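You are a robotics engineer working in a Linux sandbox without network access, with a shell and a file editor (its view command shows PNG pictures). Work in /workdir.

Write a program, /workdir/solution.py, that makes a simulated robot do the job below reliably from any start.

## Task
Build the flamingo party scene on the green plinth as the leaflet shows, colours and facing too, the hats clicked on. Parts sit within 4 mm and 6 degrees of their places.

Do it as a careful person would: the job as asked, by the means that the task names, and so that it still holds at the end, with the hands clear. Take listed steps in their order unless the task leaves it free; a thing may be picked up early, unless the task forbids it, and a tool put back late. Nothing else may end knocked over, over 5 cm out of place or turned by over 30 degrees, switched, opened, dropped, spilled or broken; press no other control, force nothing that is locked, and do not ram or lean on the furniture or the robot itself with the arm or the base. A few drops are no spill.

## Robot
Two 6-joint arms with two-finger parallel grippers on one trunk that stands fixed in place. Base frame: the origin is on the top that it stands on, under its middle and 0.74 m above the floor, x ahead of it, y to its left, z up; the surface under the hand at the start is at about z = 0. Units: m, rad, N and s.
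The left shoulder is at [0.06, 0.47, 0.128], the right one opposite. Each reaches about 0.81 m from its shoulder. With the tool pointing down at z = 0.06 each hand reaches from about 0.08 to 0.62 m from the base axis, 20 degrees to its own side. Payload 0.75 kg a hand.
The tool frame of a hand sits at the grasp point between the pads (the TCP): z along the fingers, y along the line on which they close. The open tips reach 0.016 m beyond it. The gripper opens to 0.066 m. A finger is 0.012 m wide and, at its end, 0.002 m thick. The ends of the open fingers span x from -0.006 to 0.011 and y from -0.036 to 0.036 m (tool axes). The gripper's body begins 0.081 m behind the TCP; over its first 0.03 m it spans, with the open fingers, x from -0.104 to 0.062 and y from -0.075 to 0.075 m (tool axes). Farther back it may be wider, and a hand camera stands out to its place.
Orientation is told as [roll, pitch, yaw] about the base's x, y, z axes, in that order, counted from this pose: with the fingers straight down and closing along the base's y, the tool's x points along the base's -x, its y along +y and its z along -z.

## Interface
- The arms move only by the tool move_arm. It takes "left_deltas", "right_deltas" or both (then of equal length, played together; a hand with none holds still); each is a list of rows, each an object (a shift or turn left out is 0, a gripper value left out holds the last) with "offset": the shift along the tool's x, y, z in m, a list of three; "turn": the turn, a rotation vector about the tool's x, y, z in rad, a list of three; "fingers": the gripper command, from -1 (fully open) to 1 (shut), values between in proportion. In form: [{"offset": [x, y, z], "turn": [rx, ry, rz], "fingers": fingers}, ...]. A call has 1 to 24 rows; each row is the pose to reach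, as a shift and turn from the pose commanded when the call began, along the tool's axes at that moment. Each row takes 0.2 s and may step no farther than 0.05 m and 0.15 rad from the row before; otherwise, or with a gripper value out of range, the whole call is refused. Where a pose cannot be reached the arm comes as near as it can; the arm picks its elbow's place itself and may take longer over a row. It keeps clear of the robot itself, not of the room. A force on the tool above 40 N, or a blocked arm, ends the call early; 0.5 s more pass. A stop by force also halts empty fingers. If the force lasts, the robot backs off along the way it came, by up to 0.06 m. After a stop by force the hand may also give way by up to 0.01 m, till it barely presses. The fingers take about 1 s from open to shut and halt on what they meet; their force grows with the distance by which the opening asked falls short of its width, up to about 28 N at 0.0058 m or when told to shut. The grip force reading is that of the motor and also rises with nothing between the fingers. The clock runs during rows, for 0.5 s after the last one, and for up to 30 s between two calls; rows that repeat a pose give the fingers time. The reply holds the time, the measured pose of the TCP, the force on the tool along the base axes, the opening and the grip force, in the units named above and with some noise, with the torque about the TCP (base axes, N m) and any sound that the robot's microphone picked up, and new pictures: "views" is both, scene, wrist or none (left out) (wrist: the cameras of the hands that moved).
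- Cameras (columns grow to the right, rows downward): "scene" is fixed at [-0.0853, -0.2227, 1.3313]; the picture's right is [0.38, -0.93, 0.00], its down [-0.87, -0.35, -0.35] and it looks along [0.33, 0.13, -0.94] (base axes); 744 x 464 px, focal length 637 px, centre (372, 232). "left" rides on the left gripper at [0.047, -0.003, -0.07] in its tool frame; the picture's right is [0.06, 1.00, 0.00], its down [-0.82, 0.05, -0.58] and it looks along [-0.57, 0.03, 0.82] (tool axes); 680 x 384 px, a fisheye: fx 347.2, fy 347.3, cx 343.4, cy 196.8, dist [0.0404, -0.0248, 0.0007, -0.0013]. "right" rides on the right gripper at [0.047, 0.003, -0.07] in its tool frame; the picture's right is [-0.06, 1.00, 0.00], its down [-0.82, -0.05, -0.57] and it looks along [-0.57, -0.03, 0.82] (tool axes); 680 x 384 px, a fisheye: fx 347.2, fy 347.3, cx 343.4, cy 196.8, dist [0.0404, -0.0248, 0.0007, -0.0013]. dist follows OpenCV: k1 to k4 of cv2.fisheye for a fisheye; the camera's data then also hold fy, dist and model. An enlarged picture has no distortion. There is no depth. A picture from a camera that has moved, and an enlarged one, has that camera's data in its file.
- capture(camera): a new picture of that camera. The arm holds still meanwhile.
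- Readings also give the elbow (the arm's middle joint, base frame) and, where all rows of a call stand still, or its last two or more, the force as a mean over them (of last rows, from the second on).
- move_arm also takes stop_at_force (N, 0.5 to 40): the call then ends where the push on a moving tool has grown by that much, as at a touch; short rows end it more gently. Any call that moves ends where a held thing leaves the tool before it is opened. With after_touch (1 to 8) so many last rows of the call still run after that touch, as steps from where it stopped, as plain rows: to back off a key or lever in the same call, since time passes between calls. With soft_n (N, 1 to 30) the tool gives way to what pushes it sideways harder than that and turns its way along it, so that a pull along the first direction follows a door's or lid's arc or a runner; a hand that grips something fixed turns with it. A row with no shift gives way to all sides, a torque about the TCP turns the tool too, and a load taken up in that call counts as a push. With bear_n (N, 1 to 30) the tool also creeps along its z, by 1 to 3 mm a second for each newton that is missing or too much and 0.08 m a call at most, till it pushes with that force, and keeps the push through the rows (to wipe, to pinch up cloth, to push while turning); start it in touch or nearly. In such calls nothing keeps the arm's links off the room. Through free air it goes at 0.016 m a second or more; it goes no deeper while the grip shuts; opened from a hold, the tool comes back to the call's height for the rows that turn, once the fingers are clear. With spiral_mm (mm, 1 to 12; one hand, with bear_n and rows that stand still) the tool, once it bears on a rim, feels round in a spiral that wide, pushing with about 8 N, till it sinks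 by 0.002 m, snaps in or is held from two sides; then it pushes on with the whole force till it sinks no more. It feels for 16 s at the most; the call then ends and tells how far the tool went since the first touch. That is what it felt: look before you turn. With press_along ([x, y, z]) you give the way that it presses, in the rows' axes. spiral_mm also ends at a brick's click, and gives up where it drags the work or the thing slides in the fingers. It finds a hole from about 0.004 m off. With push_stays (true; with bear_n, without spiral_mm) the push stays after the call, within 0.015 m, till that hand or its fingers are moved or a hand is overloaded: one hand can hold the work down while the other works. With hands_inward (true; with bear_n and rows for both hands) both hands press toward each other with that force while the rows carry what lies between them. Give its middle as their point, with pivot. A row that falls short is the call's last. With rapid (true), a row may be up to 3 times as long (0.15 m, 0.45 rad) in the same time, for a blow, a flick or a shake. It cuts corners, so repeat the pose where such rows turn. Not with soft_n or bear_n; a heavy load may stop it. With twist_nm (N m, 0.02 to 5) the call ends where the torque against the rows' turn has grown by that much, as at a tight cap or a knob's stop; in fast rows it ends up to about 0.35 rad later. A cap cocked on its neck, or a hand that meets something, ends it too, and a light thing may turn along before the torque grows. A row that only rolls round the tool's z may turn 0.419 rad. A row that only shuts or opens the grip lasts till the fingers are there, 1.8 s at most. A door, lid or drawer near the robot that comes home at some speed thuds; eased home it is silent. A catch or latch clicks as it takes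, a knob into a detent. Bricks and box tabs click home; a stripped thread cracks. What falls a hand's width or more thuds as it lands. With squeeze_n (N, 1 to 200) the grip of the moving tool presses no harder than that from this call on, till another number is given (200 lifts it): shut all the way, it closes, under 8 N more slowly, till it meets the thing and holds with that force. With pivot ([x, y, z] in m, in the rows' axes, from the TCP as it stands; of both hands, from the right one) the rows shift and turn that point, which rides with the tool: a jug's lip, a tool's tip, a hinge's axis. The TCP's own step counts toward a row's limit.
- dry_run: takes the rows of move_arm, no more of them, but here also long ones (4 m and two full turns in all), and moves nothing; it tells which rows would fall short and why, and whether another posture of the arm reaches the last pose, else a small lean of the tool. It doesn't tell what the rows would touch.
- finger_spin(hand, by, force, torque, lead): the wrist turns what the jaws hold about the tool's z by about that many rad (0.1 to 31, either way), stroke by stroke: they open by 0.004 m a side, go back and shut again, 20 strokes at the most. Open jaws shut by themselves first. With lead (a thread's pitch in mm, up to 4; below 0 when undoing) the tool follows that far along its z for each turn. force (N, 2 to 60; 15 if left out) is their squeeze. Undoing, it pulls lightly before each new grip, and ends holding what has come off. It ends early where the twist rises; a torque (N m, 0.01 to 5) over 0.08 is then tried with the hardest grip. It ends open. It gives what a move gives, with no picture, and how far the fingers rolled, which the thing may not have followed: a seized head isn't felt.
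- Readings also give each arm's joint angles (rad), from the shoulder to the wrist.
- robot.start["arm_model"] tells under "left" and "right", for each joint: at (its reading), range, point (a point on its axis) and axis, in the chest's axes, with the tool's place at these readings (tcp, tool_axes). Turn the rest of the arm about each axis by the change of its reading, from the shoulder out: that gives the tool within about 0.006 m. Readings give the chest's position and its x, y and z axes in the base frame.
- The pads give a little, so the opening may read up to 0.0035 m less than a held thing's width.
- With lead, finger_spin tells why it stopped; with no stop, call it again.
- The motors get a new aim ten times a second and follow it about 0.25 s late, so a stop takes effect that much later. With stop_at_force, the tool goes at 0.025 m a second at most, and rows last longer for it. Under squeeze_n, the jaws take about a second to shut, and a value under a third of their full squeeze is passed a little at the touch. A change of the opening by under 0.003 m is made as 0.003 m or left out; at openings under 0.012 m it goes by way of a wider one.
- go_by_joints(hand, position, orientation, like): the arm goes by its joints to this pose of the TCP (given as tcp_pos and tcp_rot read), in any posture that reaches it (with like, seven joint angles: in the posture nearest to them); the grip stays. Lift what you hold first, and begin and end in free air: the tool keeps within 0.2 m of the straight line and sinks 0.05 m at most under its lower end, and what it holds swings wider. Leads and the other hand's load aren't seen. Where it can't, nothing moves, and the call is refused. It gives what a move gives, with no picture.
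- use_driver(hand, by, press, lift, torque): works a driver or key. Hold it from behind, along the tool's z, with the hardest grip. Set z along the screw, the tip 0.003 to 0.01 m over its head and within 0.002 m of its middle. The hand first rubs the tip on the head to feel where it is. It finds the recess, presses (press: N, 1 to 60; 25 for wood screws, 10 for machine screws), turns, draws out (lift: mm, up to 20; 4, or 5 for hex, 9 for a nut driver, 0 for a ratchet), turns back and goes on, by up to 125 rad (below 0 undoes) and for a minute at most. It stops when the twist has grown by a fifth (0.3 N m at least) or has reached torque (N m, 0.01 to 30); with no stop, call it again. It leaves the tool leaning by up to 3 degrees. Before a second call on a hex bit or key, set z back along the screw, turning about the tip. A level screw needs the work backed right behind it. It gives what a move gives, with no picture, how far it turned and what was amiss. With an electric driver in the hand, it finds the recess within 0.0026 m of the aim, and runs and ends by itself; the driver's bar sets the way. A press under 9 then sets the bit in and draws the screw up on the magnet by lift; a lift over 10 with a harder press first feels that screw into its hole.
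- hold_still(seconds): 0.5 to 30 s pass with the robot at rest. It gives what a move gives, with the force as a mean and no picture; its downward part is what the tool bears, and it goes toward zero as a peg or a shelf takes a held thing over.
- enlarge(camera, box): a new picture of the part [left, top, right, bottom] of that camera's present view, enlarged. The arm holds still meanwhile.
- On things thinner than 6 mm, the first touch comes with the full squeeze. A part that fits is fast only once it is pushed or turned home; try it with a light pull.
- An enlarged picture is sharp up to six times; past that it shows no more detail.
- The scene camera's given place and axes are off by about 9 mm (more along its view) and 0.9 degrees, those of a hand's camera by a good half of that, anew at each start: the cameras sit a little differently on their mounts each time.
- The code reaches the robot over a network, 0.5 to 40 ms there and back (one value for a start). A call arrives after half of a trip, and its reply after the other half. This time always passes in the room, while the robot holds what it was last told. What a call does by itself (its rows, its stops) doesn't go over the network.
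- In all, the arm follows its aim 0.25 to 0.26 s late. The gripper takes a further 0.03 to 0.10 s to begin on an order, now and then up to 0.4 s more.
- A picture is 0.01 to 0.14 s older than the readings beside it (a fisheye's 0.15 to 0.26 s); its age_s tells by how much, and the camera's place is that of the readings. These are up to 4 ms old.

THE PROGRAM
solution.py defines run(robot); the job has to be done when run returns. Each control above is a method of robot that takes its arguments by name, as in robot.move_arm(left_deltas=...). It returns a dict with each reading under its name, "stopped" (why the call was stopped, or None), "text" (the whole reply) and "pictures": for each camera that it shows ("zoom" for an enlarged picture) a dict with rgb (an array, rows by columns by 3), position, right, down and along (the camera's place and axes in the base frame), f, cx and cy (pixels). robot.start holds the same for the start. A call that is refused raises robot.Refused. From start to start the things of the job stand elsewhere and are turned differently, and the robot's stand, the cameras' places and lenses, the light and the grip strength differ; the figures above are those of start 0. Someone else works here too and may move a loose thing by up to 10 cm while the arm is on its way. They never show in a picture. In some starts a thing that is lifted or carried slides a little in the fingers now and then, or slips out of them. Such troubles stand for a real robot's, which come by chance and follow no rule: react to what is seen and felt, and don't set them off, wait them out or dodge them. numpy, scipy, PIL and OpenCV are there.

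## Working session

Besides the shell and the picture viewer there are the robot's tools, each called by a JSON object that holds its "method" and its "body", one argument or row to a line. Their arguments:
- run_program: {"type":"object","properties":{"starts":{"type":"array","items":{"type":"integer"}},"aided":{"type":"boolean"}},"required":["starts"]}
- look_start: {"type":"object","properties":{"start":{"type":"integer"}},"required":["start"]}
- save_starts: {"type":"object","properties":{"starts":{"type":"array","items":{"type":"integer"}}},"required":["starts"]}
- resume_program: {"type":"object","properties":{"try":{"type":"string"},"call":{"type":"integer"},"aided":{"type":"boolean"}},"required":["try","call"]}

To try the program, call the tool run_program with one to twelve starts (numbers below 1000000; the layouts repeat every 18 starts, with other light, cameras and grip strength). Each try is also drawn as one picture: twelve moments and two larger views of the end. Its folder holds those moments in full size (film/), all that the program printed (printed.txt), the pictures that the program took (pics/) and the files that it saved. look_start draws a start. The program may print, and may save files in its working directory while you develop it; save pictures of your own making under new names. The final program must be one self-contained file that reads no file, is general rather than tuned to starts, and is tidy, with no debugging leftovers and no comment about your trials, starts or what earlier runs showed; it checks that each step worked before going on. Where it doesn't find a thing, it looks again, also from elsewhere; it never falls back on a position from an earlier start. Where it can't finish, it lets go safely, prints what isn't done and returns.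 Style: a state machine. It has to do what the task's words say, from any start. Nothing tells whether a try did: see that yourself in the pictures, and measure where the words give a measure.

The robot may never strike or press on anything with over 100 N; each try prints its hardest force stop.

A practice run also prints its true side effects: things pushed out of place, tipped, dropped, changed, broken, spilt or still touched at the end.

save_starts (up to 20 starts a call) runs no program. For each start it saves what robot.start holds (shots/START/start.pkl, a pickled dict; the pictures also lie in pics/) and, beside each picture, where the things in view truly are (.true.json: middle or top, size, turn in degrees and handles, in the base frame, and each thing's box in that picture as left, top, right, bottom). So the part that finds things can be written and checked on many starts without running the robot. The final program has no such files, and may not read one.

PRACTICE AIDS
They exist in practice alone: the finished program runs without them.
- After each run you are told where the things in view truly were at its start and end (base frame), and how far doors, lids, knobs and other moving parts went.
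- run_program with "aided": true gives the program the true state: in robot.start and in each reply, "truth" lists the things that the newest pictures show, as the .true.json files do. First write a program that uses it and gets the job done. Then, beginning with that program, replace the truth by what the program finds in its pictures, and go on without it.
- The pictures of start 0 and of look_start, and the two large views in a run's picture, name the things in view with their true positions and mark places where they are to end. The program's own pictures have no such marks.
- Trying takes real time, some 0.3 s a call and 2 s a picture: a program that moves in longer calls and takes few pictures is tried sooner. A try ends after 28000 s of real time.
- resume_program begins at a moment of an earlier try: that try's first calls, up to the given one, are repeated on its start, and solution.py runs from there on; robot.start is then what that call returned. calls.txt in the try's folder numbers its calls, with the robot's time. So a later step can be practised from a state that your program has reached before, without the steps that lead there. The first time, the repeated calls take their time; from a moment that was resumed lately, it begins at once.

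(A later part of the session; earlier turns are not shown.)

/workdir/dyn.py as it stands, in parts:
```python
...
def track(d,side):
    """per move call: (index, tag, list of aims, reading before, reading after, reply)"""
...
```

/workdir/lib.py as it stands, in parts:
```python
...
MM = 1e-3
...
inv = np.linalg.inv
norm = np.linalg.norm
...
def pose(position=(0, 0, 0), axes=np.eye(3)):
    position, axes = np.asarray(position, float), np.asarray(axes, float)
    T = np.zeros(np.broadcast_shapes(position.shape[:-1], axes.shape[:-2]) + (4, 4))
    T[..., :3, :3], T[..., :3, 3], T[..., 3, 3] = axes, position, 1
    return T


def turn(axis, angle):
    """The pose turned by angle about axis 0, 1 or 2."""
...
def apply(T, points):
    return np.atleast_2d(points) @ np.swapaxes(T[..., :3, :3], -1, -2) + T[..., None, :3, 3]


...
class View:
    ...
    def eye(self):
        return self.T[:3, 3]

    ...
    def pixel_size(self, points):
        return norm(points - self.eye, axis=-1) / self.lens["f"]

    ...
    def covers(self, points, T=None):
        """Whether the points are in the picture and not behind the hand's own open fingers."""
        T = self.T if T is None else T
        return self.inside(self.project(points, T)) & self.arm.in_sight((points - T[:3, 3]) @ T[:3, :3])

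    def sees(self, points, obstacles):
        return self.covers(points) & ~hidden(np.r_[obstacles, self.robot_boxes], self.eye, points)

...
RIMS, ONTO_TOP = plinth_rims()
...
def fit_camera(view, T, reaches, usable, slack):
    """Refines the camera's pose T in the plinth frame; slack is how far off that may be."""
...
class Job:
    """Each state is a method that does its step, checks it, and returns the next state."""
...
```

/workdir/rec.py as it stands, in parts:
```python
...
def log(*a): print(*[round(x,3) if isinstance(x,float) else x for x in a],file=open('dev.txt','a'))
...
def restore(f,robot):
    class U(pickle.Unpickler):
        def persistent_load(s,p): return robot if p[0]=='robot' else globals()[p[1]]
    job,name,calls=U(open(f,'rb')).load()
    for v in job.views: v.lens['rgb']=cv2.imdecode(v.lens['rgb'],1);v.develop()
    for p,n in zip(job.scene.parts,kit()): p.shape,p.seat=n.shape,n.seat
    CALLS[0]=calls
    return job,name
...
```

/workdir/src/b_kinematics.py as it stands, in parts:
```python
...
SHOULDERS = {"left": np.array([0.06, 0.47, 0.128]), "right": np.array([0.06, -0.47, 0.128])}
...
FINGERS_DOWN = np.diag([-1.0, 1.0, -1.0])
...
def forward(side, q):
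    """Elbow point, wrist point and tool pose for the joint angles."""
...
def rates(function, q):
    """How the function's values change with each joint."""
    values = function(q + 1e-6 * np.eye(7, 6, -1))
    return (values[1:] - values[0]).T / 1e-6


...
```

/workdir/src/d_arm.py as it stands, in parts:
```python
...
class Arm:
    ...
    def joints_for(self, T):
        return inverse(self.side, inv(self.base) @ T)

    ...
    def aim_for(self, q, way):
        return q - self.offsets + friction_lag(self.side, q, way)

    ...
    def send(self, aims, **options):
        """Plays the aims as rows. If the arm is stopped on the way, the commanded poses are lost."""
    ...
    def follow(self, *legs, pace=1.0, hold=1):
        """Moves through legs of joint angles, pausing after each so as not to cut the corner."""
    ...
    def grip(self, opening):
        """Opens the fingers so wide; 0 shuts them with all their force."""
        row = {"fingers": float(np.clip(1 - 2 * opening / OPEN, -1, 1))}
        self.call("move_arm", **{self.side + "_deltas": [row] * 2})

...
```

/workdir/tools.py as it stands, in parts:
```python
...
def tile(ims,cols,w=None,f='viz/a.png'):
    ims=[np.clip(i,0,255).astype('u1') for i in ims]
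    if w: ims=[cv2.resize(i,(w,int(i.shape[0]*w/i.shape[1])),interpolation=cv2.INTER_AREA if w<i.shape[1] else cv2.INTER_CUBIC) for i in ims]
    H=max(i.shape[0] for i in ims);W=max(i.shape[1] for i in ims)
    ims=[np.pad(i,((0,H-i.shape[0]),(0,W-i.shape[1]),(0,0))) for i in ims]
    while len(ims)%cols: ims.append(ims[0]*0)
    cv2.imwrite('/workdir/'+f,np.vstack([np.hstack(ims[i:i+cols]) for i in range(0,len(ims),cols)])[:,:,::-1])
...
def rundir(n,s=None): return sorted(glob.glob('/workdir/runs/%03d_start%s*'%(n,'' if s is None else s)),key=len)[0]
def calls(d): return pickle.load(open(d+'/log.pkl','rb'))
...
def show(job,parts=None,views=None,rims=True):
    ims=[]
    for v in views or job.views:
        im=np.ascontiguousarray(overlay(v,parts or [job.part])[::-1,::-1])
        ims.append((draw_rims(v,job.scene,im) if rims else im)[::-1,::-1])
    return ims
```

```bash
cd /workdir && cat src/k_*.py; cat exp/full.py rec.py tools.py build.py ed.py
```

```text
# -------------------------------------------------------- the state machine

# The first look round, for the left hand (mirrored for the right): the point of the table looked at,
# azimuth and elevation of the line of sight, its length, and the camera's roll.
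SURVEY = [(0.31, 0.0, -75, 50, 0.30, 0), (0.31, 0.0, -50, 70, 0.3, -70), (0.31, 0.0, -30, 65, 0.30, 0),
          (0.31, 0.0, -50, 70, 0.3, 60), (0.31, 0.0, -5, 55, 0.28, 0), (0.42, 0.1, -10, 70, 0.3, 0),
          (0.42, 0.2, 0, 50, 0.33, 0), (0.42, 0.33, 25, 60, 0.3, 0), (0.42, 0.36, -30, 75, 0.3, 0),
          (0.42, 0.2, -40, 70, 0.3, 0), (0.2, 0.12, -60, 75, 0.33, 0), (0.17, 0.1, -120, 65, 0.33, 0),
          (0.15, 0.22, -115, 75, 0.33, 0), (0.2, 0.33, -90, 70, 0.33, 0), (0.22, 0.4, -40, 85, 0.33, 0),
          (0.26, 0.46, 15, 70, 0.33, 0)]


# Where a lost part is looked for.
SEARCH = np.c_[(*combinations((0.13, 0.29, 0.45), (-0.36, -0.18, 0, 0.18, 0.34)), np.full(15, 0.02))]
PATIENCE = 8    # setbacks with one part before it is left undone


def cube(middle, half):
    return middle + half * np.r_[np.eye(3), -np.eye(3)]


class Job:
    """Each state is a method that does its step, checks it, and returns the next state."""

    def __init__(self, robot):
        self.arms = [Arm(robot, side) for side in SHOULDERS]
        self.arms[0].other, self.arms[1].other = self.arms[::-1]
        self.scene = self.part = self.grip = None
        self.place = None       # where the part is to be put down, if not in its seat
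        self.holding = False
        self.views = []

    # ---- helpers

    def free_hand(self, arm):
        return Hand(arm, self.scene.obstacles(), arm.opening)

    def loaded_hand(self):
        return self.grip.hand(self.scene.obstacles(self.part), self.part.shape)

    def park(self, arm):
        if np.abs(arm.q - rest_joints(arm)).max() > 0.1:
            self.free_hand(arm).go(rest_joints(arm))
        if arm.opening < OPEN - 3 * MM:
            arm.grip(OPEN)

    def nearest_arm(self, point):
        return min(self.arms, key=lambda arm: norm(SHOULDERS[arm.side] - point))

    def look_at(self, arm, sights, screens, elevations, distances, frame_points=None):
        """Views of the sights from two sides, enlarged to the frame's points if there are any."""
        views = []
        for q in viewpoints(arm, self.scene.obstacles(), sights, screens, elevations, distances):
            self.free_hand(arm).go(q, hold=3)
            views.append(arm.look() if frame_points is None else arm.zoom(frame_points))
        return views

    def check_hold(self):
        """Follows the held part with the hand, and makes sure that it is still there."""
        self.part.T = self.grip.arm.tool @ inv(self.grip.G)
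        if not 0.3 * self.grip.width < self.grip.arm.opening < self.grip.opening - 2 * MM:
            self.holding = False
            raise Setback(f"the {self.part} is not in the hand")

    def withdraw(self, hand, rise=0.0):
        arm = hand.arm
        way = hand.way_out(arm.tool, rise)
        if way is None:
            way = arm.joints_for(shifted(arm.tool, np.outer(np.arange(0, 0.041, 0.008), Z)))
            way = way[joint_room(way) > -0.05]
        arm.follow(way, pace=0.5)

    def let_go(self):
        arm = self.grip.arm
        arm.follow(arm.q)
        arm.grip(self.grip.opening)
        self.holding = False
        self.withdraw(self.grip.hand(self.scene.obstacles()))

    def hover_over(self, T, height):
        """Carries the part to that height over the pose."""
        hand = self.loaded_hand()
        way = hand.way_out(shifted(T @ self.grip.G, height * Z), 8 * MM)
        if way is None:
            raise Setback(f"there is no room to bring the {self.part} down")
        if norm(to_twist(inv(hand.arm.tool_at(way[0])) @ hand.arm.tool) / np.repeat([0.025, 0.25], 3)) < 1:
            hand.arm.follow(way[1], way[0], hold=2)
        else:
            hand.go(way[-1], way[::-1], hold=2)
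        self.check_hold()

    def seated_pose(self):
        """The seated pose that suits the part as it lies in the hand."""
        return self.grip.best_of(seated_poses(self.scene.goal(self.part), self.part.shape),
                                 self.scene.obstacles(self.part))

    def sits_well(self, part, views):
        """Whether the views show the part in its seat."""
        goal = self.scene.goal(part)
        fit = fit_outline(part, part.T, views, self.scene.obstacles(part), (5, 3, 1.5, 1), (3 * MM, 0.04))
        off = apply(fit.T, part.shape.height / 2 * Z) - apply(goal, part.shape.height / 2 * Z)
        log("sits", str(part), float(fit.support), 1000 * off[0], float(np.degrees(np.arccos(fit.T[2, 2]))))
        if fit.support > 0.3:
            part.T = fit.T
        return fit.support > 0.3 and abs(off[0, 2]) < 3 * MM and norm(off) < 7 * MM

    # ---- states

    def survey(self):
        views = []
        self.arms[0].follow(rest_joints(self.arms[0]))
        for arm in self.arms[::-1]:
            mirror = np.sign(SHOULDERS[arm.side][1])
            for x, y, azimuth, elevation, distance, roll in SURVEY:
                target = np.array([x, y * mirror if y else -0.04, 0.02])
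                arm.follow(arm.sighting(target, mirror * azimuth * DEG, elevation * DEG, distance, mirror * roll * DEG),
                           hold=2)
                views.append(arm.look())
            arm.follow(rest_joints(arm))
        self.scene = Scene(calibrate(self.arms, views), views)
        self.scene.find(self.scene.parts, views)
        self.scene.find_studs(views)
        return self.choose

    def choose(self):
        """Takes up the next part in the leaflet's order; parts with no known place are looked for first."""
        waiting = [part for part in self.scene.parts if not part.seated and part.setbacks < PATIENCE
                   and (part.bearer is None or part.bearer.setbacks < PATIENCE)]
        missing = [part for part in waiting if part.T is None]
        self.part, self.grip, self.place = (missing + waiting + [None])[0], None, None
        return self.search if missing else self.locate if waiting else self.inspect

    def search(self):
        part, scene = self.part, self.scene
        first = scene.plinth[:3, 3] if part.lost_at is None else part.lost_at * [1, 1, 0] + 0.02 * Z
        views = []
        for target in [first, *sorted(SEARCH, key=lambda target: norm(target - first))]:
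            arm = self.nearest_arm(target)
            self.park(arm.other)
            try:
                views += self.look_at(arm, cube(target + 0.02 * Z, 0.02), scene.obstacles(), (65, 50, 80), (0.22, 0.28, 0.34))
            except Setback:
                continue
            scene.find([p for p in scene.parts if p.T is None], views[-6:])
            if part.T is not None:
                return self.choose
        part.setbacks += PATIENCE // 3
        raise Setback(f"the {part} was not found")

    def locate(self):
        part, scene = self.part, self.scene
        for arm in self.arms:
            self.park(arm)
        grip = direct_grip(scene, part, self.arms, scene.obstacles(part))
        sights = apply(part.T, part.shape.mark_points * [0, 1, 1])
        extent = norm(part.shape.corners - part.shape.heart, axis=1).max() + 0.012
        self.views = self.look_at(grip.arm if grip else self.nearest_arm(part.heart), sights, scene.obstacles(part),
                                  (50, 35, 65, 80), max(0.17, 2.3 * extent) + np.array([0, 0.05, 0.11]),
                                  cube(part.heart, extent))
        scene.find([part], self.views)
        if part.T is None:
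            raise Setback(f"the {part} is not where it was")
        return self.plan

    def plan(self):
        part, scene = self.part, self.scene
        obstacles = scene.obstacles(part)
        self.grip = direct_grip(scene, part, self.arms, obstacles)
        if self.grip is None:
            self.grip, self.place = indirect_grip(scene, part, self.arms, obstacles) or (None, None)
        if self.grip is None:
            raise Setback(f"there is no way to take hold of the {part}")
        log("grip", self.grip.arm.side, 1000 * apply(self.grip.G, [0.0025, 0, 0.016])[0], self.grip.G[:3, 2], 1000 * self.grip.opening, float(self.grip.cost), self.place is not None)
        return self.approach

    def approach(self):
        """Brings the hand before the part and lets its own camera see that the part is still there."""
        part, scene, grip = self.part, self.scene, self.grip
        self.park(grip.arm.other)
        hand = grip.hand(scene.obstacles())
        way = hand.way_out(scene.grounded(part) @ grip.G)
        if way is None:
            raise Setback(f"there is no room to reach the {part}")
        grip.arm.grip(grip.opening)
        hand.go(way[-1], hold=3)
        view = grip.arm.zoom(np.r_[apply(part.T, part.shape.corners), cube(part.heart, 0.02)])
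        view.play = 0.3 * MM
        self.views.append(view)
        alone = fit_outline(part, part.T, [view], scene.obstacles(part), (4, 2.5, 1.5), (2 * MM, 0.02))
        fit = fit_outline(part, alone.T, self.views, scene.obstacles(part), (3, 2, 1))
        log("approach", float(alone.support), float(fit.support), 1000 * (apply(fit.T, part.shape.heart)[0] - part.heart))
        if alone.support < 0.15:
            raise Setback(f"the {part} is no longer where it was")
        lift = scene.grounded(part)[:3, 3] - part.T[:3, 3]
        part.T = scene.tidied(part.shape, fit.T) if part.shape.turns else shifted(part.T, apply(fit.T, part.shape.heart)[0] - part.heart)
        self.way = grip.arm.joints_for(shifted(grip.arm.tool_at(way), (part.T @ grip.G - grip.arm.tool_at(way[0]))[:3, 3]))
        return self.grasp

    def grasp(self):
        part, grip, arm = self.part, self.grip, self.grip.arm
        arm.follow(self.way[::-1], pace=0.4, hold=2)
        log("grasp error", 1000 * to_twist(inv(part.T @ grip.G) @ arm.tool))
        arm.grip(0)
        log("width", arm.opening, arm.reply[arm.side + "_grasp_force"])
        grip.G = inv(part.T) @ arm.tool
        grip.G = grip.G @ pose(inv(grip.G)[1, 3] * 0 * Y)
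        self.holding = True
        self.check_hold()
        self.withdraw(self.loaded_hand(), LIFT)
        self.check_hold()
        return self.carry if self.place is None else self.put_down

    def put_down(self):
        self.hover_over(self.place, 10 * MM)
        arm = self.grip.arm
        arm.follow(arm.joints_for(shifted(self.place @ self.grip.G, 1 * MM * Z)), pace=0.1, hold=2)
        self.check_hold()
        self.let_go()
        return self.choose

    def carry(self):
        self.hover_over(self.seated_pose(), self.part.shape.depth + 12 * MM)
        return self.measure

    def measure(self):
        """The other hand looks how the part lies in the fingers, and where its seat is."""
        part, scene, grip = self.part, self.scene, self.grip
        mouth = scene.mouth(part)[:3, 3]
        sights = np.r_[[mouth + 1 * MM * Z], apply(part.T, np.outer((0, 0.15, 0.3), part.shape.height * Z))]
        shown = np.r_[apply(part.T, part.shape.corners), cube(mouth, 0.03)]
        self.views = self.look_at(grip.arm.other, sights, scene.obstacles(part), (30, 20, 40, 52),
                                  (0.16, 0.2, 0.26, 0.33), shown)
        self.check_hold()
        before = scene.plinth
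        if part.bearer:
            fit = fit_outline(part.bearer, part.bearer.T, self.views, scene.obstacles(part.bearer), (5, 3, 1.5, 0.7))
            log("bearer", float(fit.support), 1000 * to_twist(inv(part.bearer.T) @ fit.T), 1000 * fit.shifts.ravel())
            part.bearer.T = fit.T
            for view, shift in zip(self.views, fit.shifts):
                view.T, view.play = shifted(view.T, -shift), 0.15 * MM
        elif scene.register(self.views) < 2:
            raise Setback("the plinth is not where it was")
        views = [view.carried(grip.arm.tool) for view in self.views]
        fit = fit_outline(part, part.T, views, scene.obstacles(part), (7, 5, 3, 1.5, 0.7))
        change = to_twist(inv(part.T) @ fit.T)
        log("in hand", 1000 * change, float(fit.support), 1000 * np.sqrt(np.diag(fit.doubt)), "plinth", 1000 * to_twist(inv(before) @ scene.plinth)[[0, 1, 5]])
        if fit.support < 0.3:
            raise Setback(f"the {part} could not be made out in the hand")
        part.T, grip.G = fit.T, inv(fit.T) @ grip.arm.tool
        return self.carry if norm(change[3:5]) > 0.07 or norm(change[:3]) > 7 * MM else self.insert

    def insert(self):
        part, depth = self.part, self.part.shape.depth
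        poses = seated_poses(self.scene.mouth(part), part.shape)
        mouth = poses[(poses[:, :3, 0] @ part.T[:3, 0]).argmax()]
        if part.shape.turns == 0:
            mouth = pose(mouth[:3, 3], frame(mouth[:3, 2], part.T[:3, 0]))
        landing = Landing(self.grip, part.shape, mouth)
        if not any(landing.touch_down() for _ in range(4)):
            raise Setback(f"the {part} did not find its way in")
        if part.bearer:
            for extra in range(0, 25, 3):
                landing.push(depth + extra * MM)
                if "click" in self.grip.arm.reply["text"]:
                    break
        elif landing.push(depth / 2 + 1 * MM) < depth / 2 - 2 * MM or landing.push(depth + 2 * MM) < depth - 2.5 * MM:
            raise Setback(f"the {part} stuck on its way in")
        self.check_hold()
        return self.release

    def release(self):
        self.part.seated = True
        self.let_go()
        self.views = [self.grip.arm.other.zoom(np.r_[apply(self.part.T, self.part.shape.corners), cube(self.scene.mouth(self.part)[:3, 3], 0.03)])]
        self.scene.register(self.views)
        if not self.sits_well(self.part, self.views):
            self.part.seated = False
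            raise Setback(f"the {self.part} does not sit in its seat")
        return self.choose

    def recover(self):
        """After a setback: goes on with a part that is still held, else lets go and starts afresh."""
        if self.holding:
            self.check_hold()
            if self.part.setbacks >= PATIENCE:
                self.place = min(easiest_places(self.scene, self.part, self.grip), key=lambda found: found[0])[1]
            self.withdraw(self.loaded_hand(), LIFT)
            return self.carry if self.place is None else self.put_down
        if self.grip:
            self.let_go()
        return self.choose

    def inspect(self):
        for arm in self.arms:
            self.park(arm)
        return None


RESUME=None
def main(robot):
    if RESUME: job,name=restore(RESUME,robot);state=getattr(job,name);[a.read(robot.start) for a in job.arms]
    else: job=Job(robot);state=job.survey
    total=0
    while state:
        try: state=step(job,state,robot)
        except Setback as s:
            log('!! SETBACK',s);total+=1
            if job.scene is None or total>25: break
            job.part.setbacks+=1 if state.__name__=='measure' or not job.holding else 1;state=job.recover
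            if job.part.setbacks>=3: job.part.setbacks=max(job.part.setbacks,PATIENCE)
            if job.part.setbacks>PATIENCE+3: break
    if job.scene: save((job,'choose',CALLS[0]),'s%04d_end.pkl'%CALLS[0]);print('undone',[str(p) for p in job.scene.parts if not p.seated],'setbacks',total)
import pickle, time, traceback, copy, os
LOG=[];CALLS=[0]
def pack(o):
    o=dict(o)
    if 'pictures' in o: o['pictures']={c:{**p,'rgb':np.zeros(0)} for c,p in o['pictures'].items()}
    return o
class Rec:
    def __init__(s,r): s.r=r; s.start=r.start; s.Refused=r.Refused; s.tag=''
    def __getattr__(s,n):
        def f(**kw):
            CALLS[0]+=1
            o=getattr(s.r,n)(**kw); LOG.append((n,kw,pack(o),s.tag)); s.t=o.get('t',s.__dict__.get('t',0)); return o
        return f
def log(*a): print(*[round(x,3) if isinstance(x,float) else x for x in a],file=open('dev.txt','a'))
class Pk(pickle.Pickler):
    def persistent_id(s,o):
        if isinstance(o,Rec): return ('robot',)
        if isinstance(o,type) and globals().get(o.__name__) is o and o.__module__==Rec.__module__: return ('class',o.__name__)
    def reducer_override(s,o):
        if type(o).__module__==Rec.__module__ and not isinstance(o,type):
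            d=dict(o.__dict__)
            if isinstance(o,View):
                d['lens']={**d['lens'],'rgb':cv2.imencode('.jpg',np.ascontiguousarray(d['lens']['rgb'],'u1'),[1,97])[1]};del d['rgb'],d['paints']
            if isinstance(o,Arm): d['reply']=pack(d['reply']);d['lens']={**d['lens'],'rgb':np.zeros(d['lens']['rgb'].shape[:2]+(0,))}
            return object.__new__,(type(o),),d
        return NotImplemented
def save(o,f):
    with open(f,'wb') as h: Pk(h).dump(o)
def restore(f,robot):
    class U(pickle.Unpickler):
        def persistent_load(s,p): return robot if p[0]=='robot' else globals()[p[1]]
    job,name,calls=U(open(f,'rb')).load()
    for v in job.views: v.lens['rgb']=cv2.imdecode(v.lens['rgb'],1);v.develop()
    for p,n in zip(job.scene.parts,kit()): p.shape,p.seat=n.shape,n.seat
    CALLS[0]=calls
    return job,name
def step(job,state,robot):
    """runs one state, logging and saving"""
    robot.tag=state.__name__;t=time.process_time()
    if job.scene is not None: save((job,state.__name__,CALLS[0]),'s%04d_%s.pkl'%(CALLS[0],state.__name__))
    log('==',CALLS[0],state.__name__,job.part,'t=%.0f cpu=%.0f'%(robot.__dict__.get('t',0),t))
    return state()
def run(robot):
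    np.set_printoptions(precision=2,suppress=True,linewidth=200)
    try: main(Rec(robot))
    except Exception: log(traceback.format_exc()); print(traceback.format_exc()[-600:])
    finally: pickle.dump(LOG,open('log.pkl','wb'))
import sys,pickle,glob,json,time,os; sys.path.insert(0,'/workdir')
import build; open('/workdir/lib.py','w').write(build.lib()); exec(compile(build.lib(),'/workdir/lib.py','exec'))
os.path.exists('/workdir/viz/a.png') and os.remove('/workdir/viz/a.png')
np.set_printoptions(precision=2,suppress=True,linewidth=200)
def unpack(o):
    o=dict(o)
    if 'pictures' in o: o['pictures']={c:{**p,'rgb':cv2.imdecode(p['rgb'],1) if p['rgb'].ndim<3 else p['rgb']} for c,p in o['pictures'].items()}
    return o
def load(d): return [(n,k,unpack(o),t) for n,k,o,t in pickle.load(open(d+'/log.pkl','rb'))]
class Fake:
    Refused=KeyError
    def __init__(s,start): s.start=start
def arms_of(start):
    r=Fake(start);A={n:Arm(r,n) for n in SHOULDERS};A['left'].other=A['right'];A['right'].other=A['left'];return A
def tile(ims,cols,w=None,f='viz/a.png'):
    ims=[np.clip(i,0,255).astype('u1') for i in ims]
    if w: ims=[cv2.resize(i,(w,int(i.shape[0]*w/i.shape[1])),interpolation=cv2.INTER_AREA if w<i.shape[1] else cv2.INTER_CUBIC) for i in ims]
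    H=max(i.shape[0] for i in ims);W=max(i.shape[1] for i in ims)
    ims=[np.pad(i,((0,H-i.shape[0]),(0,W-i.shape[1]),(0,0))) for i in ims]
    while len(ims)%cols: ims.append(ims[0]*0)
    cv2.imwrite('/workdir/'+f,np.vstack([np.hstack(ims[i:i+cols]) for i in range(0,len(ims),cols)])[:,:,::-1])
def sdir(i): return '/workdir/runs/%s_start%d'%('012' if i<3 else '013' if i<15 else '014',i)
def survey(i):
    L=load(sdir(i));A=arms_of(L[0][2]);V=[];truth={}
    for n,k,o,t in L:
        for a in A.values(): a.read(o) if 'left_tcp_pos' in o else 0
        if t=='view':
            for c,p in o['pictures'].items(): V.append(View(A[c],p))
        for th in o.get('truth',[]): truth[(th['name'],tuple(np.round(th['centre'],2)))]=th
    return A,V,list(truth.values())
def calibrated(i):
    A,V,truth=survey(i);f='/workdir/cache/cal%d.pkl'%i
    if not os.path.exists(f):
        os.makedirs('/workdir/cache',exist_ok=True);P=calibrate(list(A.values()),V)
        pickle.dump((P,{n:(a.offsets,a.mount,a.base,a.blind,a.gains) for n,a in A.items()}),open(f,'wb'))
    P,C=pickle.load(open(f,'rb'))
    for n,a in A.items(): a.offsets,a.mount,a.base,a.blind,a.gains=C[n]
    for v in V: v.place();v.develop()
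    return A,V,P,truth
def mosaic(V,O,U,W,ur,wr,s=1.):
    w,u=np.meshgrid(np.arange(wr[1],wr[0],-s),np.arange(ur[0],ur[1],s),indexing='ij')
    Xs=O+(u[...,None]*U+w[...,None]*W)*MM;st=[]
    for v in V:
        c=v.sample(v.project(Xs));c[~v.covers(Xs)|(norm(Xs-v.eye,axis=-1)>.5)]=np.nan;st.append(c.astype('f2'))
    st=np.sort(np.array(st),0);n=np.isfinite(st).sum(0)
    return np.nan_to_num(np.take_along_axis(st,(np.maximum(n-1,0)//2)[None],0)[0].astype('f4'))
def grid(im,ur,wr,s,g=10,lab=2):
    im=np.ascontiguousarray(np.clip(im,0,255).astype('u1'));ov=im.copy()
    for a in range(int(np.ceil(ur[0]/g))*g,int(ur[1])+1,g):
        x=int(round((a-ur[0])/s));cv2.line(ov,(x,0),(x,9999),(0,255,255),1)
        if a%(lab*g)==0:[cv2.putText(i,str(a),(x+1,12),0,.4,(255,0,0)) for i in (im,ov)]
    for a in range(int(np.ceil(wr[0]/g))*g,int(wr[1])+1,g):
        y=int(round((wr[1]-a)/s));cv2.line(ov,(0,y),(9999,y),(0,255,255),1)
        if a%(lab*g)==0:[cv2.putText(i,str(a),(1,y-1),0,.4,(255,0,0)) for i in (im,ov)]
    return cv2.addWeighted(im,.75,ov,.25,0)
def rect(V,O,U,W,ur,wr,s,g=10,gam=1): return grid(255*(mosaic(V,np.array(O),np.array(U),np.array(W),ur,wr,s)/255)**gam,ur,wr,s,g)
def zooms(d,A): return [View(A[k['camera']],o['pictures']['zoom']) for n,k,o,t in load(d) if n=='enlarge']

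import copy
def scene_of(i,fresh=False):
    A,V,P,tr=calibrated(i);f='/workdir/cache/scene%d.pkl'%i
    if fresh or not os.path.exists(f):
        S=Scene(P,V);pickle.dump({k:v for k,v in S.__dict__.items() if k!='parts'},open(f,'wb'))
    S=Scene.__new__(Scene);S.__dict__.update(pickle.load(open(f,'rb')));S.parts=kit()
    g='/workdir/cache/parts%d.pkl'%i
    if os.path.exists(g):
        for p,T in zip(S.parts,pickle.load(open(g,'rb'))): p.T=T
    return A,V,S,tr
def overlay(v,parts,crop=None,size=300,T=None):
    """draws outlines; crop=(point,half metres)"""
    im=v.rgb;o=np.zeros(2);k=1.
    if crop is not None:
        c=v.project(crop[0]);h=crop[1]/v.pixel_size(crop[0]);o=c-h;k=size/(2*h)
        im=cv2.warpAffine(im,np.array([[k,0,-k*o[0]],[0,k,-k*o[1]]]),(size,size),flags=cv2.INTER_CUBIC)
    im=im.copy()
    for p in parts:
        if p.T is None and T is None: continue
        pts=outline(p.shape,p.T if T is None else T,v,4/k)[0]
        for u in (v.project(pts)-o)*k:
            if abs(u).max()<5000: cv2.circle(im,(int(u[0]*8),int(u[1]*8)),7,(255,0,0) if p.colour in('teal','blue','beige','purple') else (0,0,255),-1,cv2.LINE_AA,3)
    return im[::-1,::-1]
exec(compile(open('/workdir/rec.py').read(),'/workdir/rec.py','exec'))
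def rundir(n,s=None): return sorted(glob.glob('/workdir/runs/%03d_start%s*'%(n,'' if s is None else s)),key=len)[0]
def calls(d): return pickle.load(open(d+'/log.pkl','rb'))
def state(d,call,name='*'): return restore(sorted(glob.glob('%s/s%04d_%s.pkl'%(d,call,name)),key=os.path.getmtime)[0],None)[0]
def views_in(d,job,lo,hi):
    """views rebuilt from the pictures of this try's own calls lo..hi (1-based index in log.pkl)"""
    V=[];L=calls(d);A={a.side:a for a in job.arms};files=[f for f in sorted(glob.glob(d+'/pics/*.png'),key=lambda f:int(os.path.basename(f).split('_')[0])) if int(os.path.basename(f).split('_')[0])>0]
    files=files[len(files)-sum(len(o.get('pictures',{})) for n,k,o,t in L):];j=0
    for i,(n,k,o,t) in enumerate(L,1):
        if 'left_tcp_pos' in o and i<=hi:
            for a in job.arms: a.read(o)
        for c,p in o.get('pictures',{}).items():
            f=files[j];j+=1
            if lo<=i<=hi and k['camera']!='scene': V.append(View(A[k['camera']],{**p,'rgb':cv2.imread(f)[:,:,::-1]}))
    return V
def draw_rims(v,S,im=None):
    im=v.rgb.copy() if im is None else im
    for u in v.project(apply(S.plinth,RIMS)):
        if abs(u).max()<5000: cv2.circle(im,(int(u[0]*8),int(u[1]*8)),7,(255,0,255),-1,cv2.LINE_AA,3)
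    return im
def show(job,parts=None,views=None,rims=True):
    ims=[]
    for v in views or job.views:
        im=np.ascontiguousarray(overlay(v,parts or [job.part])[::-1,::-1])
        ims.append((draw_rims(v,job.scene,im) if rims else im)[::-1,::-1])
    return ims
import glob,sys,re
def lib(): return ''.join(open(f).read() for f in sorted(glob.glob('/workdir/src/*.py')))
if __name__=='__main__':
    open('/workdir/lib.py','w').write(lib())
    if len(sys.argv)>1:
        if sys.argv[1]=='final': text=re.sub(r'(?m)^ *log\(.*\n','',lib()).rstrip()+'\n'
        else: text=lib().rstrip()+'\n\n\n'+open('/workdir/rec.py').read()+'\n\n'+open(sys.argv[1]).read()
        open('/workdir/solution.py','w').write(text)
def sub(p,a,b,n=1):
    p='/workdir/src/'+[f for f in __import__('os').listdir('/workdir/src') if f.startswith(p+'_')][0]
    s=open(p).read();assert a in s,(p,a);assert n==0 or s.count(a)==1,(p,a,s.count(a));open(p,'w').write(s.replace(a,b))
def between(p,a,b,new):
    p='/workdir/src/'+[f for f in __import__('os').listdir('/workdir/src') if f.startswith(p+'_')][0]
    s=open(p).read();i=s.index(a);j=s.index(b,i) if b else len(s);open(p,'w').write(s[:i]+new+s[j:])
```

```bash
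cd /workdir && for s in 0 2 4 7; do echo "--- $s"; grep -n -B1 'SETBACK' runs/021_start$s/dev.txt | grep -v '^--' | grep -v hover | cut -c1-150 | grep -A1 -E 'measure|approach|locate|put_down|search|grasp|carry|plan' | head -30; done
```

```text
--- 0
147-== 230 measure yellow bunch t=401 cpu=40
148:!! SETBACK the plinth is not where it was
--
238-== 335 measure purple bunch t=589 cpu=43
239:!! SETBACK the right arm was stopped: stopped in row 5 (right hand): the arm was blocked (upper arm on something outside); the commanded pose is n
--- 2
203-== 292 measure purple bunch t=521 cpu=41
204:!! SETBACK the plinth is not where it was
--
267-== 360 put_down purple bunch t=637 cpu=44
268:!! SETBACK there is no room to bring the purple bunch down
270-== 361 put_down purple bunch t=639 cpu=44
271:!! SETBACK there is no room to bring the purple bunch down
273-== 362 put_down purple bunch t=641 cpu=44
274:!! SETBACK there is no room to bring the purple bunch down
276-== 363 put_down purple bunch t=643 cpu=44
277:!! SETBACK there is no room to bring the purple bunch down
--- 4
386-== 477 put_down purple bunch t=809 cpu=45
387:!! SETBACK there is no room to bring the purple bunch down
389-== 478 put_down purple bunch t=811 cpu=45
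390:!! SETBACK there is no room to bring the purple bunch down
392-== 479 put_down purple bunch t=813 cpu=46
393:!! SETBACK there is no room to bring the purple bunch down
395-== 480 put_down purple bunch t=815 cpu=46
396:!! SETBACK there is no room to bring the purple bunch down
--- 7
174-== 251 measure yellow bunch t=433 cpu=39
175:!! SETBACK the plinth is not where it was
178-== 258 measure yellow bunch t=448 cpu=40
179:!! SETBACK the plinth is not where it was
--
260-== 354 put_down purple bunch t=628 cpu=44
261:!! SETBACK there is no room to bring the purple bunch down
263-== 355 put_down purple bunch t=630 cpu=44
264:!! SETBACK there is no room to bring the purple bunch down
266-== 356 put_down purple bunch t=632 cpu=44
267:!! SETBACK there is no room to bring the purple bunch down
269-== 357 put_down purple bunch t=634 cpu=44
270:!! SETBACK there is no room to bring the purple bunch down
```

```bash
cd /workdir && export OMP_NUM_THREADS=1 OPENBLAS_NUM_THREADS=1 && cat > t1.py <<'E'
from tools import *
ims=[]
for s,c in ((0,230),(2,292),(7,251)):
    d=rundir(21,s)
    f=sorted(glob.glob(d+'/s*_recover.pkl'))
    f=[x for x in f if int(os.path.basename(x)[1:5])>c][0]
    job=restore(f,None)[0];S=job.scene
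    things=S.things()+1.5*MM*np.eye(16)[15]
    for v in job.views:
        rims=apply(S.plinth,RIMS)
        us=v.sees(rims+.5*MM*Z,things)
        size=v.pixel_size(rims[us]).mean()
        reaches=[int(np.clip(r*MM/size,2,50)) for r in (7,3.5,2,1,.5)]
        T,_,count=fit_camera(v,inv(S.plinth)@v.T,reaches,us,np.repeat([3*MM,.006],3))
        print(s,v.covers(rims).sum(),us.sum(),count,reaches,v.play)
    ims+=show(job)
tile(ims,3,w=520)
E
python3 t1.py
```

```text
0 84 51 45 [45, 22, 12, 6, 3] 0.00015
0 41 28 13 [50, 27, 15, 7, 3] 0.001
2 165 72 48 [41, 20, 11, 5, 2] 0.00015
2 50 14 13 [50, 29, 16, 8, 4] 0.001
7 41 26 10 [50, 27, 15, 7, 3] 0.001
7 65 41 34 [46, 23, 13, 6, 3] 0.00015
```

View /workdir/viz/a.png

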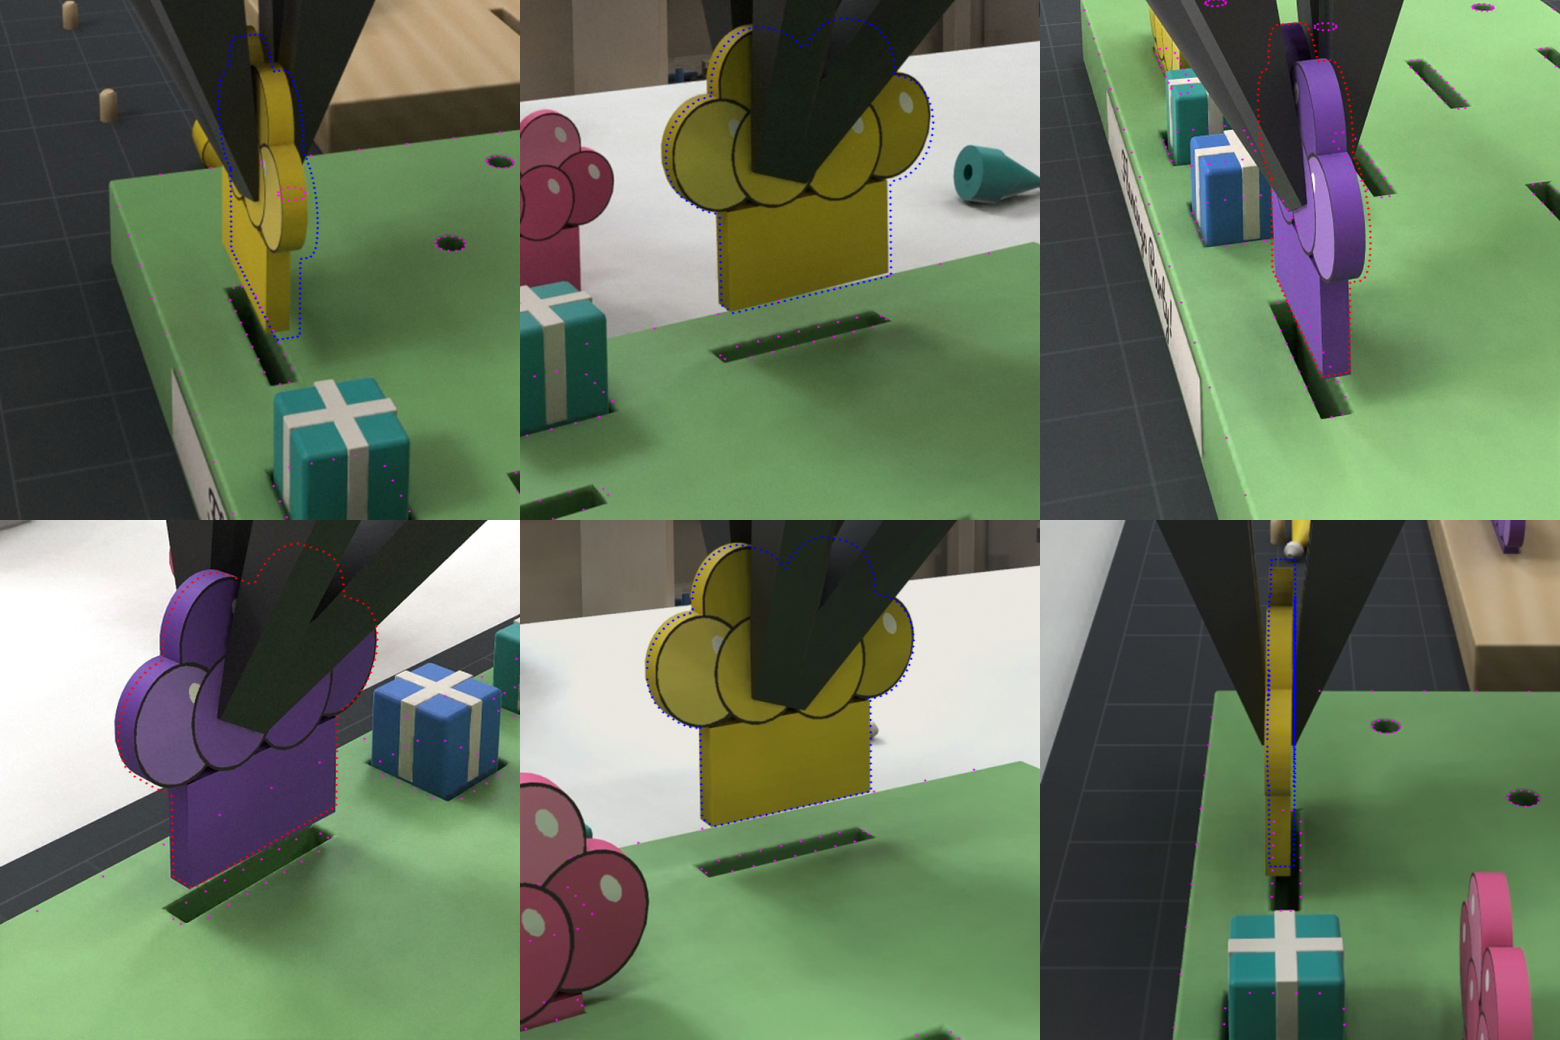

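```bash
cd /workdir && grep -h -E '^(in hand|== .* measure)' runs/021_start4/dev.txt | cut -c1-170 | head -60; grep -h -E '^(sits|approach|grasp error|width)' runs/021_start4/dev.txt | cut -c1-140 | head -40
```

```text
== 81 measure teal present t=133 cpu=33
in hand [  0.63  -1.57   0.35  -3.22  -0.12 -20.69] 0.872 [ 0.14  0.19  0.2  11.06  9.28 22.11] plinth [0.42 0.2  0.08]
== 132 measure blue present t=219 cpu=35
in hand [ -0.29   0.68   0.23  38.55  -8.2  -43.25] 0.786 [ 0.17  0.24  0.22 17.52 14.17 18.25] plinth [-0.23 -1.2  -1.63]
== 169 measure pink bunch t=285 cpu=37
in hand [   0.17   -2.6     0.82 -128.47   -1.31    2.19] 0.671 [0.19 0.2  0.22 8.33 6.24 6.09] plinth [-0.51  0.24  5.63]
== 175 measure pink bunch t=298 cpu=38
in hand [-0.89  0.04  1.06  5.03  3.93 -3.06] 0.749 [0.19 0.28 0.2  8.5  3.97 7.5 ] plinth [-0.35  0.35  1.29]
== 205 measure pink bunch t=347 cpu=38
in hand [  1.91  -0.13  -1.91 -24.47  -5.91  -6.29] 0.685 [0.16 0.23 0.24 8.66 3.75 4.56] plinth [ 0.43  0.27 -1.08]
== 245 measure pink bunch t=412 cpu=39
in hand [-1.4   0.26  2.31 20.3   7.2   7.44] 0.767 [0.19 0.27 0.2  8.25 3.99 7.29] plinth [-0.22  0.03  0.2 ]
== 287 measure yellow bunch t=490 cpu=41
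in hand [-0.31  1.22  0.56 -3.73 -8.19  3.28] 0.669 [0.16 0.23 0.21 7.36 4.48 5.9 ] plinth [-0.8   0.81 -1.56]
== 340 measure purple bunch t=585 cpu=42
in hand [ -0.7    1.53   1.47  -5.13 -10.88  -5.94] 0.791 [0.15 0.19 0.18 5.84 2.94 2.49] plinth [-1.03  0.19  0.13]
== 384 measure purple bunch t=660 cpu=43
in hand [  1.16  -0.68   0.09 -11.25   9.97  -5.15] 0.695 [0.18 0.22 0.19 7.55 4.12 5.7 ] plinth [ 1.04 -0.17 -0.99]
== 421 measure purple bunch t=720 cpu=44
in hand [-0.73  0.46 -0.06 12.67  1.37  2.22] 0.734 [0.18 0.19 0.18 5.99 4.61 5.12] plinth [-1.4   1.18 -7.32]
approach 0.753 0.858 [ 0.71 -0.2  -0.3 ]
grasp error [-1.82 -0.08 -2.26 -1.22 -7.86 -9.64]
width 0.015 33.0
sits teal present 0.745 [-0.06  0.29  0.84] 0.181
approach 0.753 0.824 [-1.49 -1.39  4.2 ]
grasp error [ -1.26  -0.07  -1.25 -24.05  11.38  43.8 ]
width 0.015 32.9
sits blue present 0.655 [-0.56 -0.28  0.59] 0.498
approach 0.807 0.81 [-0.59  0.76 -0.62]
grasp error [  1.22  -0.87  -0.26   4.91 -21.81   5.67]
width 0.003 32.8
approach 0.78 0.732 [-0.8  -0.27  0.27]
grasp error [  0.39   0.44  -0.13  13.34 -71.07  -5.94]
width 0.003 33.2
sits yellow bunch 0.622 [-1.55  1.45  1.28] 3.925
approach 0.923 0.85 [-1.31  0.17  0.89]
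grasp error [ -1.21  -0.14   0.31  -0.45 -11.99  10.91]
width 0.003 33.1
```

```bash
cd /workdir && cat dyn.py; export OMP_NUM_THREADS=1; python3 - <<'E'
from tools import *
L=calls(rundir(21,4))
print(L[100][0],L[100][2]['text'])
E
```

```text
from tools import *
def track(d,side):
    """per move call: (index, tag, list of aims, reading before, reading after, reply)"""
    L=calls(d);aim=None;out=[];prev=None
    for i,(n,k,o,t) in enumerate(L,1):
        if n=='go_by_joints' and k['hand']==side:
            R=Rotation.from_euler('xyz',k['orientation']).as_matrix()@FINGERS_DOWN;aim=pose(k['position'],R)
        if n=='move_arm' and side+'_deltas' in k and aim is not None and 'offset' in k[side+'_deltas'][0]:
            rows=np.array([r['offset']+r['turn'] for r in k[side+'_deltas']]);Ts=aim@from_twist(rows);a0=inverse(side,aim);aim=Ts[-1]
            out.append((i,t,np.r_[[a0],inverse(side,Ts)],prev,read_joints(o,side),o))
        if side+'_tcp_pos' in o: prev=read_joints(o,side)
    return out
if __name__=='__main__':
    d=rundir(int(sys.argv[1]),int(sys.argv[2]));side=sys.argv[3];lo,hi=int(sys.argv[4]),int(sys.argv[5])
    np.set_printoptions(precision=1,suppress=True,linewidth=250,formatter={'float':lambda x:'%5.1f'%x})
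    first=True
    for i,t,A,b,a,o in track(d,side):
        if lo<=i<=hi:
            if first: ref=a;print(a);first=False
            up=A[:,1].argmin()
            print(i,len(A)-1,'aim',1000*(A[-1]-ref),'top',1000*(A[up]-ref)[[1,2]],'read',1000*(a-ref),'lag',1000*(A[-1]-a),'z %.1f'%(1000*forward(side,a)[2][2,3]),'F',o[side+'_ft_force'])
move_arm t: 166.6
left_tcp_pos: [0.3753, 0.1547, 0.1772]
left_tcp_rot: [0.061, -0.686, -2.181]
left_ft_force: [-2.4, 0.7, 0.0]
left_mean force: [-2.45, 1.26, 0.49]
left_moment: [0.03, 0.05, -0.02]
left_grip_width: 0.0659
left_grasp_force: 0.1
left_joint angles: [0.497, 0.272, 0.0, 1.531, 0.7, 1.403, -1.81]
left_elbow: [0.1812, 0.404, 0.4011]
right_tcp_pos: [0.2653, -0.0259, 0.0708]
right_tcp_rot: [0.035, -0.042, 1.583]
right_ft_force: [0.5, -1.4, 1.3]
right_mean force: [0.58, 0.66, 1.63]
right_moment: [0.01, -0.04, 0.0]
right_grip_width: 0.0147
right_grasp_force: 32.9
right_joint angles: [1.117, 0.513, 0.0, 1.363, 0.052, 1.244, -0.483]
right_elbow: [0.1467, -0.291, 0.3598]
right joints allow a turn about the tool's z of: [3.491, -2.443]
chest position: [-0.0001, 0.0001, 0.1279]
chest axes: [[1.0, 0.0, 0.0], [0.0, 1.0, 0.0], [0.0, 0.0, 1.0]]
```

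```bash
cd /workdir && export OMP_NUM_THREADS=1; cat > t2.py <<'E'
from dyn import *
D=[]
for s in (0,2,4,7):
  for side in SHOULDERS:
    for i,t,A,b,a,o in track(rundir(21,s),side):
        if o['stopped']: continue
        f=lambda q:(lambda T:np.c_[T[:,:3,3],Rotation.from_matrix(T[:,:3,:3]@T[0,:3,:3].T).as_rotvec()])(forward(side,q)[2])
        J=rates(f,a)
        F=np.r_[o.get(side+'_mean force',o[side+'_ft_force']),o[side+'_moment']]
        _,w,T=forward(side,a);reach=norm((.6*w+.4*T[:3,3]-SHOULDERS[side])[:2])
        D.append(np.r_[A[-1]-a,J.T@F,reach,s,side=='left',t=='insert'])
D=np.array(D);print(D.shape)
for j in range(6):
    m=np.abs(D[:,j])<.1
    X_=np.c_[D[m,j],np.ones(m.sum()),D[m,12]]
    c,res,_,_=np.linalg.lstsq(X_,D[m,6+j],rcond=None)
    print(j,c,'rms',np.std(X_@c-D[m,6+j]),'sd lag',D[m,j].std(),'sd tau',D[m,6+j].std())
E
python3 t2.py
```

```text
(1566, 16)
0 [-12.67   0.05  -0.06] rms 0.47597630617749875 sd lag 0.002693742545829843 sd tau 0.47722203928240287
1 [-51.25  -0.46  -0.8 ] rms 1.324993742162936 sd lag 0.013857931152251635 sd tau 1.5026221956427517
2 [-113.2   -1.8    3.3] rms 2.0062985913014177 sd lag 0.007660532345486967 sd tau 2.2336428326305433
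3 [-4.89 -0.01 -0.02] rms 0.20902127181345967 sd lag 0.004715404459564007 sd tau 0.21025670391748968
4 [-25.33  -1.18   2.96] rms 1.3250489515840287 sd lag 0.005913867488547664 sd tau 1.3822654855579053
5 [-0.58 -0.    0.  ] rms 0.034379394945058636 sd lag 0.005511543564510661 sd tau 0.03453026319239744
```

```bash
cd /workdir && cat > exp/e4.py <<'E'
def main(robot):
    job=Job(robot);arm=job.arms[1]
    K=np.array([43,265,227,10,37,10.4])
    arm.grip(0)
    for spot,R in (((.17,-.2),turn(1,0.)),((.17,-.12),turn(0,.6)),((.19,-.2),turn(1,-.6)),((.17,-.12),turn(0,.4)@turn(1,.4))):
        T=lambda z:pose((*spot,z))@R@pose(axes=FINGERS_DOWN)@pose(-.016*Z)
        arm.follow(arm.joints_for(T(.08)));arm.follow(arm.joints_for(T(.03)))
        for z in np.arange(.025,-.03,-.004):
            arm.follow(arm.joints_for(T(z)),hold=2)
            tip=apply(arm.tool,.016*Z)[0]
            if tip[2]>z+.005: break
        q=arm.q
        J=rates(lambda a:apply(forward(arm.side,a)[2],.016*Z)[:,0],q)
        for F in (0,5,10,15,20,25,30):
            tau=J.T@(-F*Z)
            try: arm.send(np.array([arm.aim_for(q,np.clip(tau/.3,-1,1))+tau/K]*4))
            except Setback as s: log(s);break
            r=arm.reply;Jr=rates(lambda a:(lambda T:np.c_[T[:,:3,3],Rotation.from_matrix(T[:,:3,:3]@T[0,:3,:3].T).as_rotvec()])(forward(arm.side,a)[2]),arm.q)
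            W=np.r_[r.get('right_mean force',r['right_ft_force']),r['right_moment']]
            log(F,'tip',1000*(apply(arm.tool,.016*Z)[0]-tip),'F',W[:3],'tau',tau,'read',-Jr.T@W,'dq',1000*(arm.q-q))
        arm.follow(arm.joints_for(T(.08)))
E
python3 build.py exp/e4.py
```

```text
(no output)
```

{"method": "run_program", "body": {
  "starts": [0]
}}

```text
start 0: the program ran to its end; ended at 91 s after 74 calls; force stops 3, the hardest at 52 N; side effects: none; picture: runs/023_start0/film.png
truly, at the start (base frame, m): flamingo figure middle [0.427, 0.23, 0.067], turned -90.0 degrees; flamingo figure middle [0.427, 0.15, 0.061], turned -90.0 degrees; balloon bunch middle [0.377, 0.23, 0.03], turned -90.0 degrees; balloon bunch middle [0.377, 0.15, 0.03], turned -90.0 degrees; balloon bunch middle [0.327, 0.19, 0.03], turned -90.0 degrees; backdrop middle [0.477, 0.19, 0.091], turned -90.0 degrees; tall balloon middle [0.427, -0.346, 0.065], turned -90.0 degrees; tall balloon middle [0.467, -0.224, 0.065], turned -90.0 degrees; short balloon middle [0.394, -0.36, 0.026], turned -59.0 degrees; short balloon middle [0.484, -0.373, 0.011], turned 122.0 degrees; tall balloon middle [0.466, -0.304, 0.065], turned -90.0 degrees; tall balloon middle [0.428, -0.264, 0.065], turned -90.0 degrees; short balloon middle [0.315, -0.21, 0.013], turned 158.0 degrees; short balloon middle [0.433, -0.148, 0.013], turned -61.0 degrees; toy present middle [0.239, -0.387, 0.014], turned 92.0 degrees; toy present middle [0.234, -0.215, 0.02], turned 71.0 degrees
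truly, at the end (base frame, m): flamingo figure middle [0.427, 0.23, 0.067], turned -90.0 degrees; flamingo figure middle [0.427, 0.15, 0.061], turned -90.0 degrees; balloon bunch middle [0.377, 0.23, 0.03], turned -90.0 degrees; balloon bunch middle [0.377, 0.15, 0.03], turned -90.0 degrees; balloon bunch middle [0.327, 0.19, 0.03], turned -90.0 degrees; backdrop middle [0.477, 0.19, 0.091], turned -90.0 degrees; tall balloon middle [0.427, -0.346, 0.065], turned -90.0 degrees; tall balloon middle [0.467, -0.224, 0.065], turned -90.0 degrees; short balloon middle [0.394, -0.36, 0.026], turned -59.0 degrees; short balloon middle [0.484, -0.373, 0.011], turned 122.0 degrees; tall balloon middle [0.466, -0.304, 0.065], turned -90.0 degrees; tall balloon middle [0.428, -0.264, 0.065], turned -90.0 degrees; short balloon middle [0.315, -0.21, 0.013], turned 158.0 degrees; short balloon middle [0.433, -0.148, 0.013], turned -61.0 degrees; toy present middle [0.234, -0.215, 0.02], turned 71.0 degrees; party hat middle [0.286, 0.107, 0.012], turned -151.0 degrees
```

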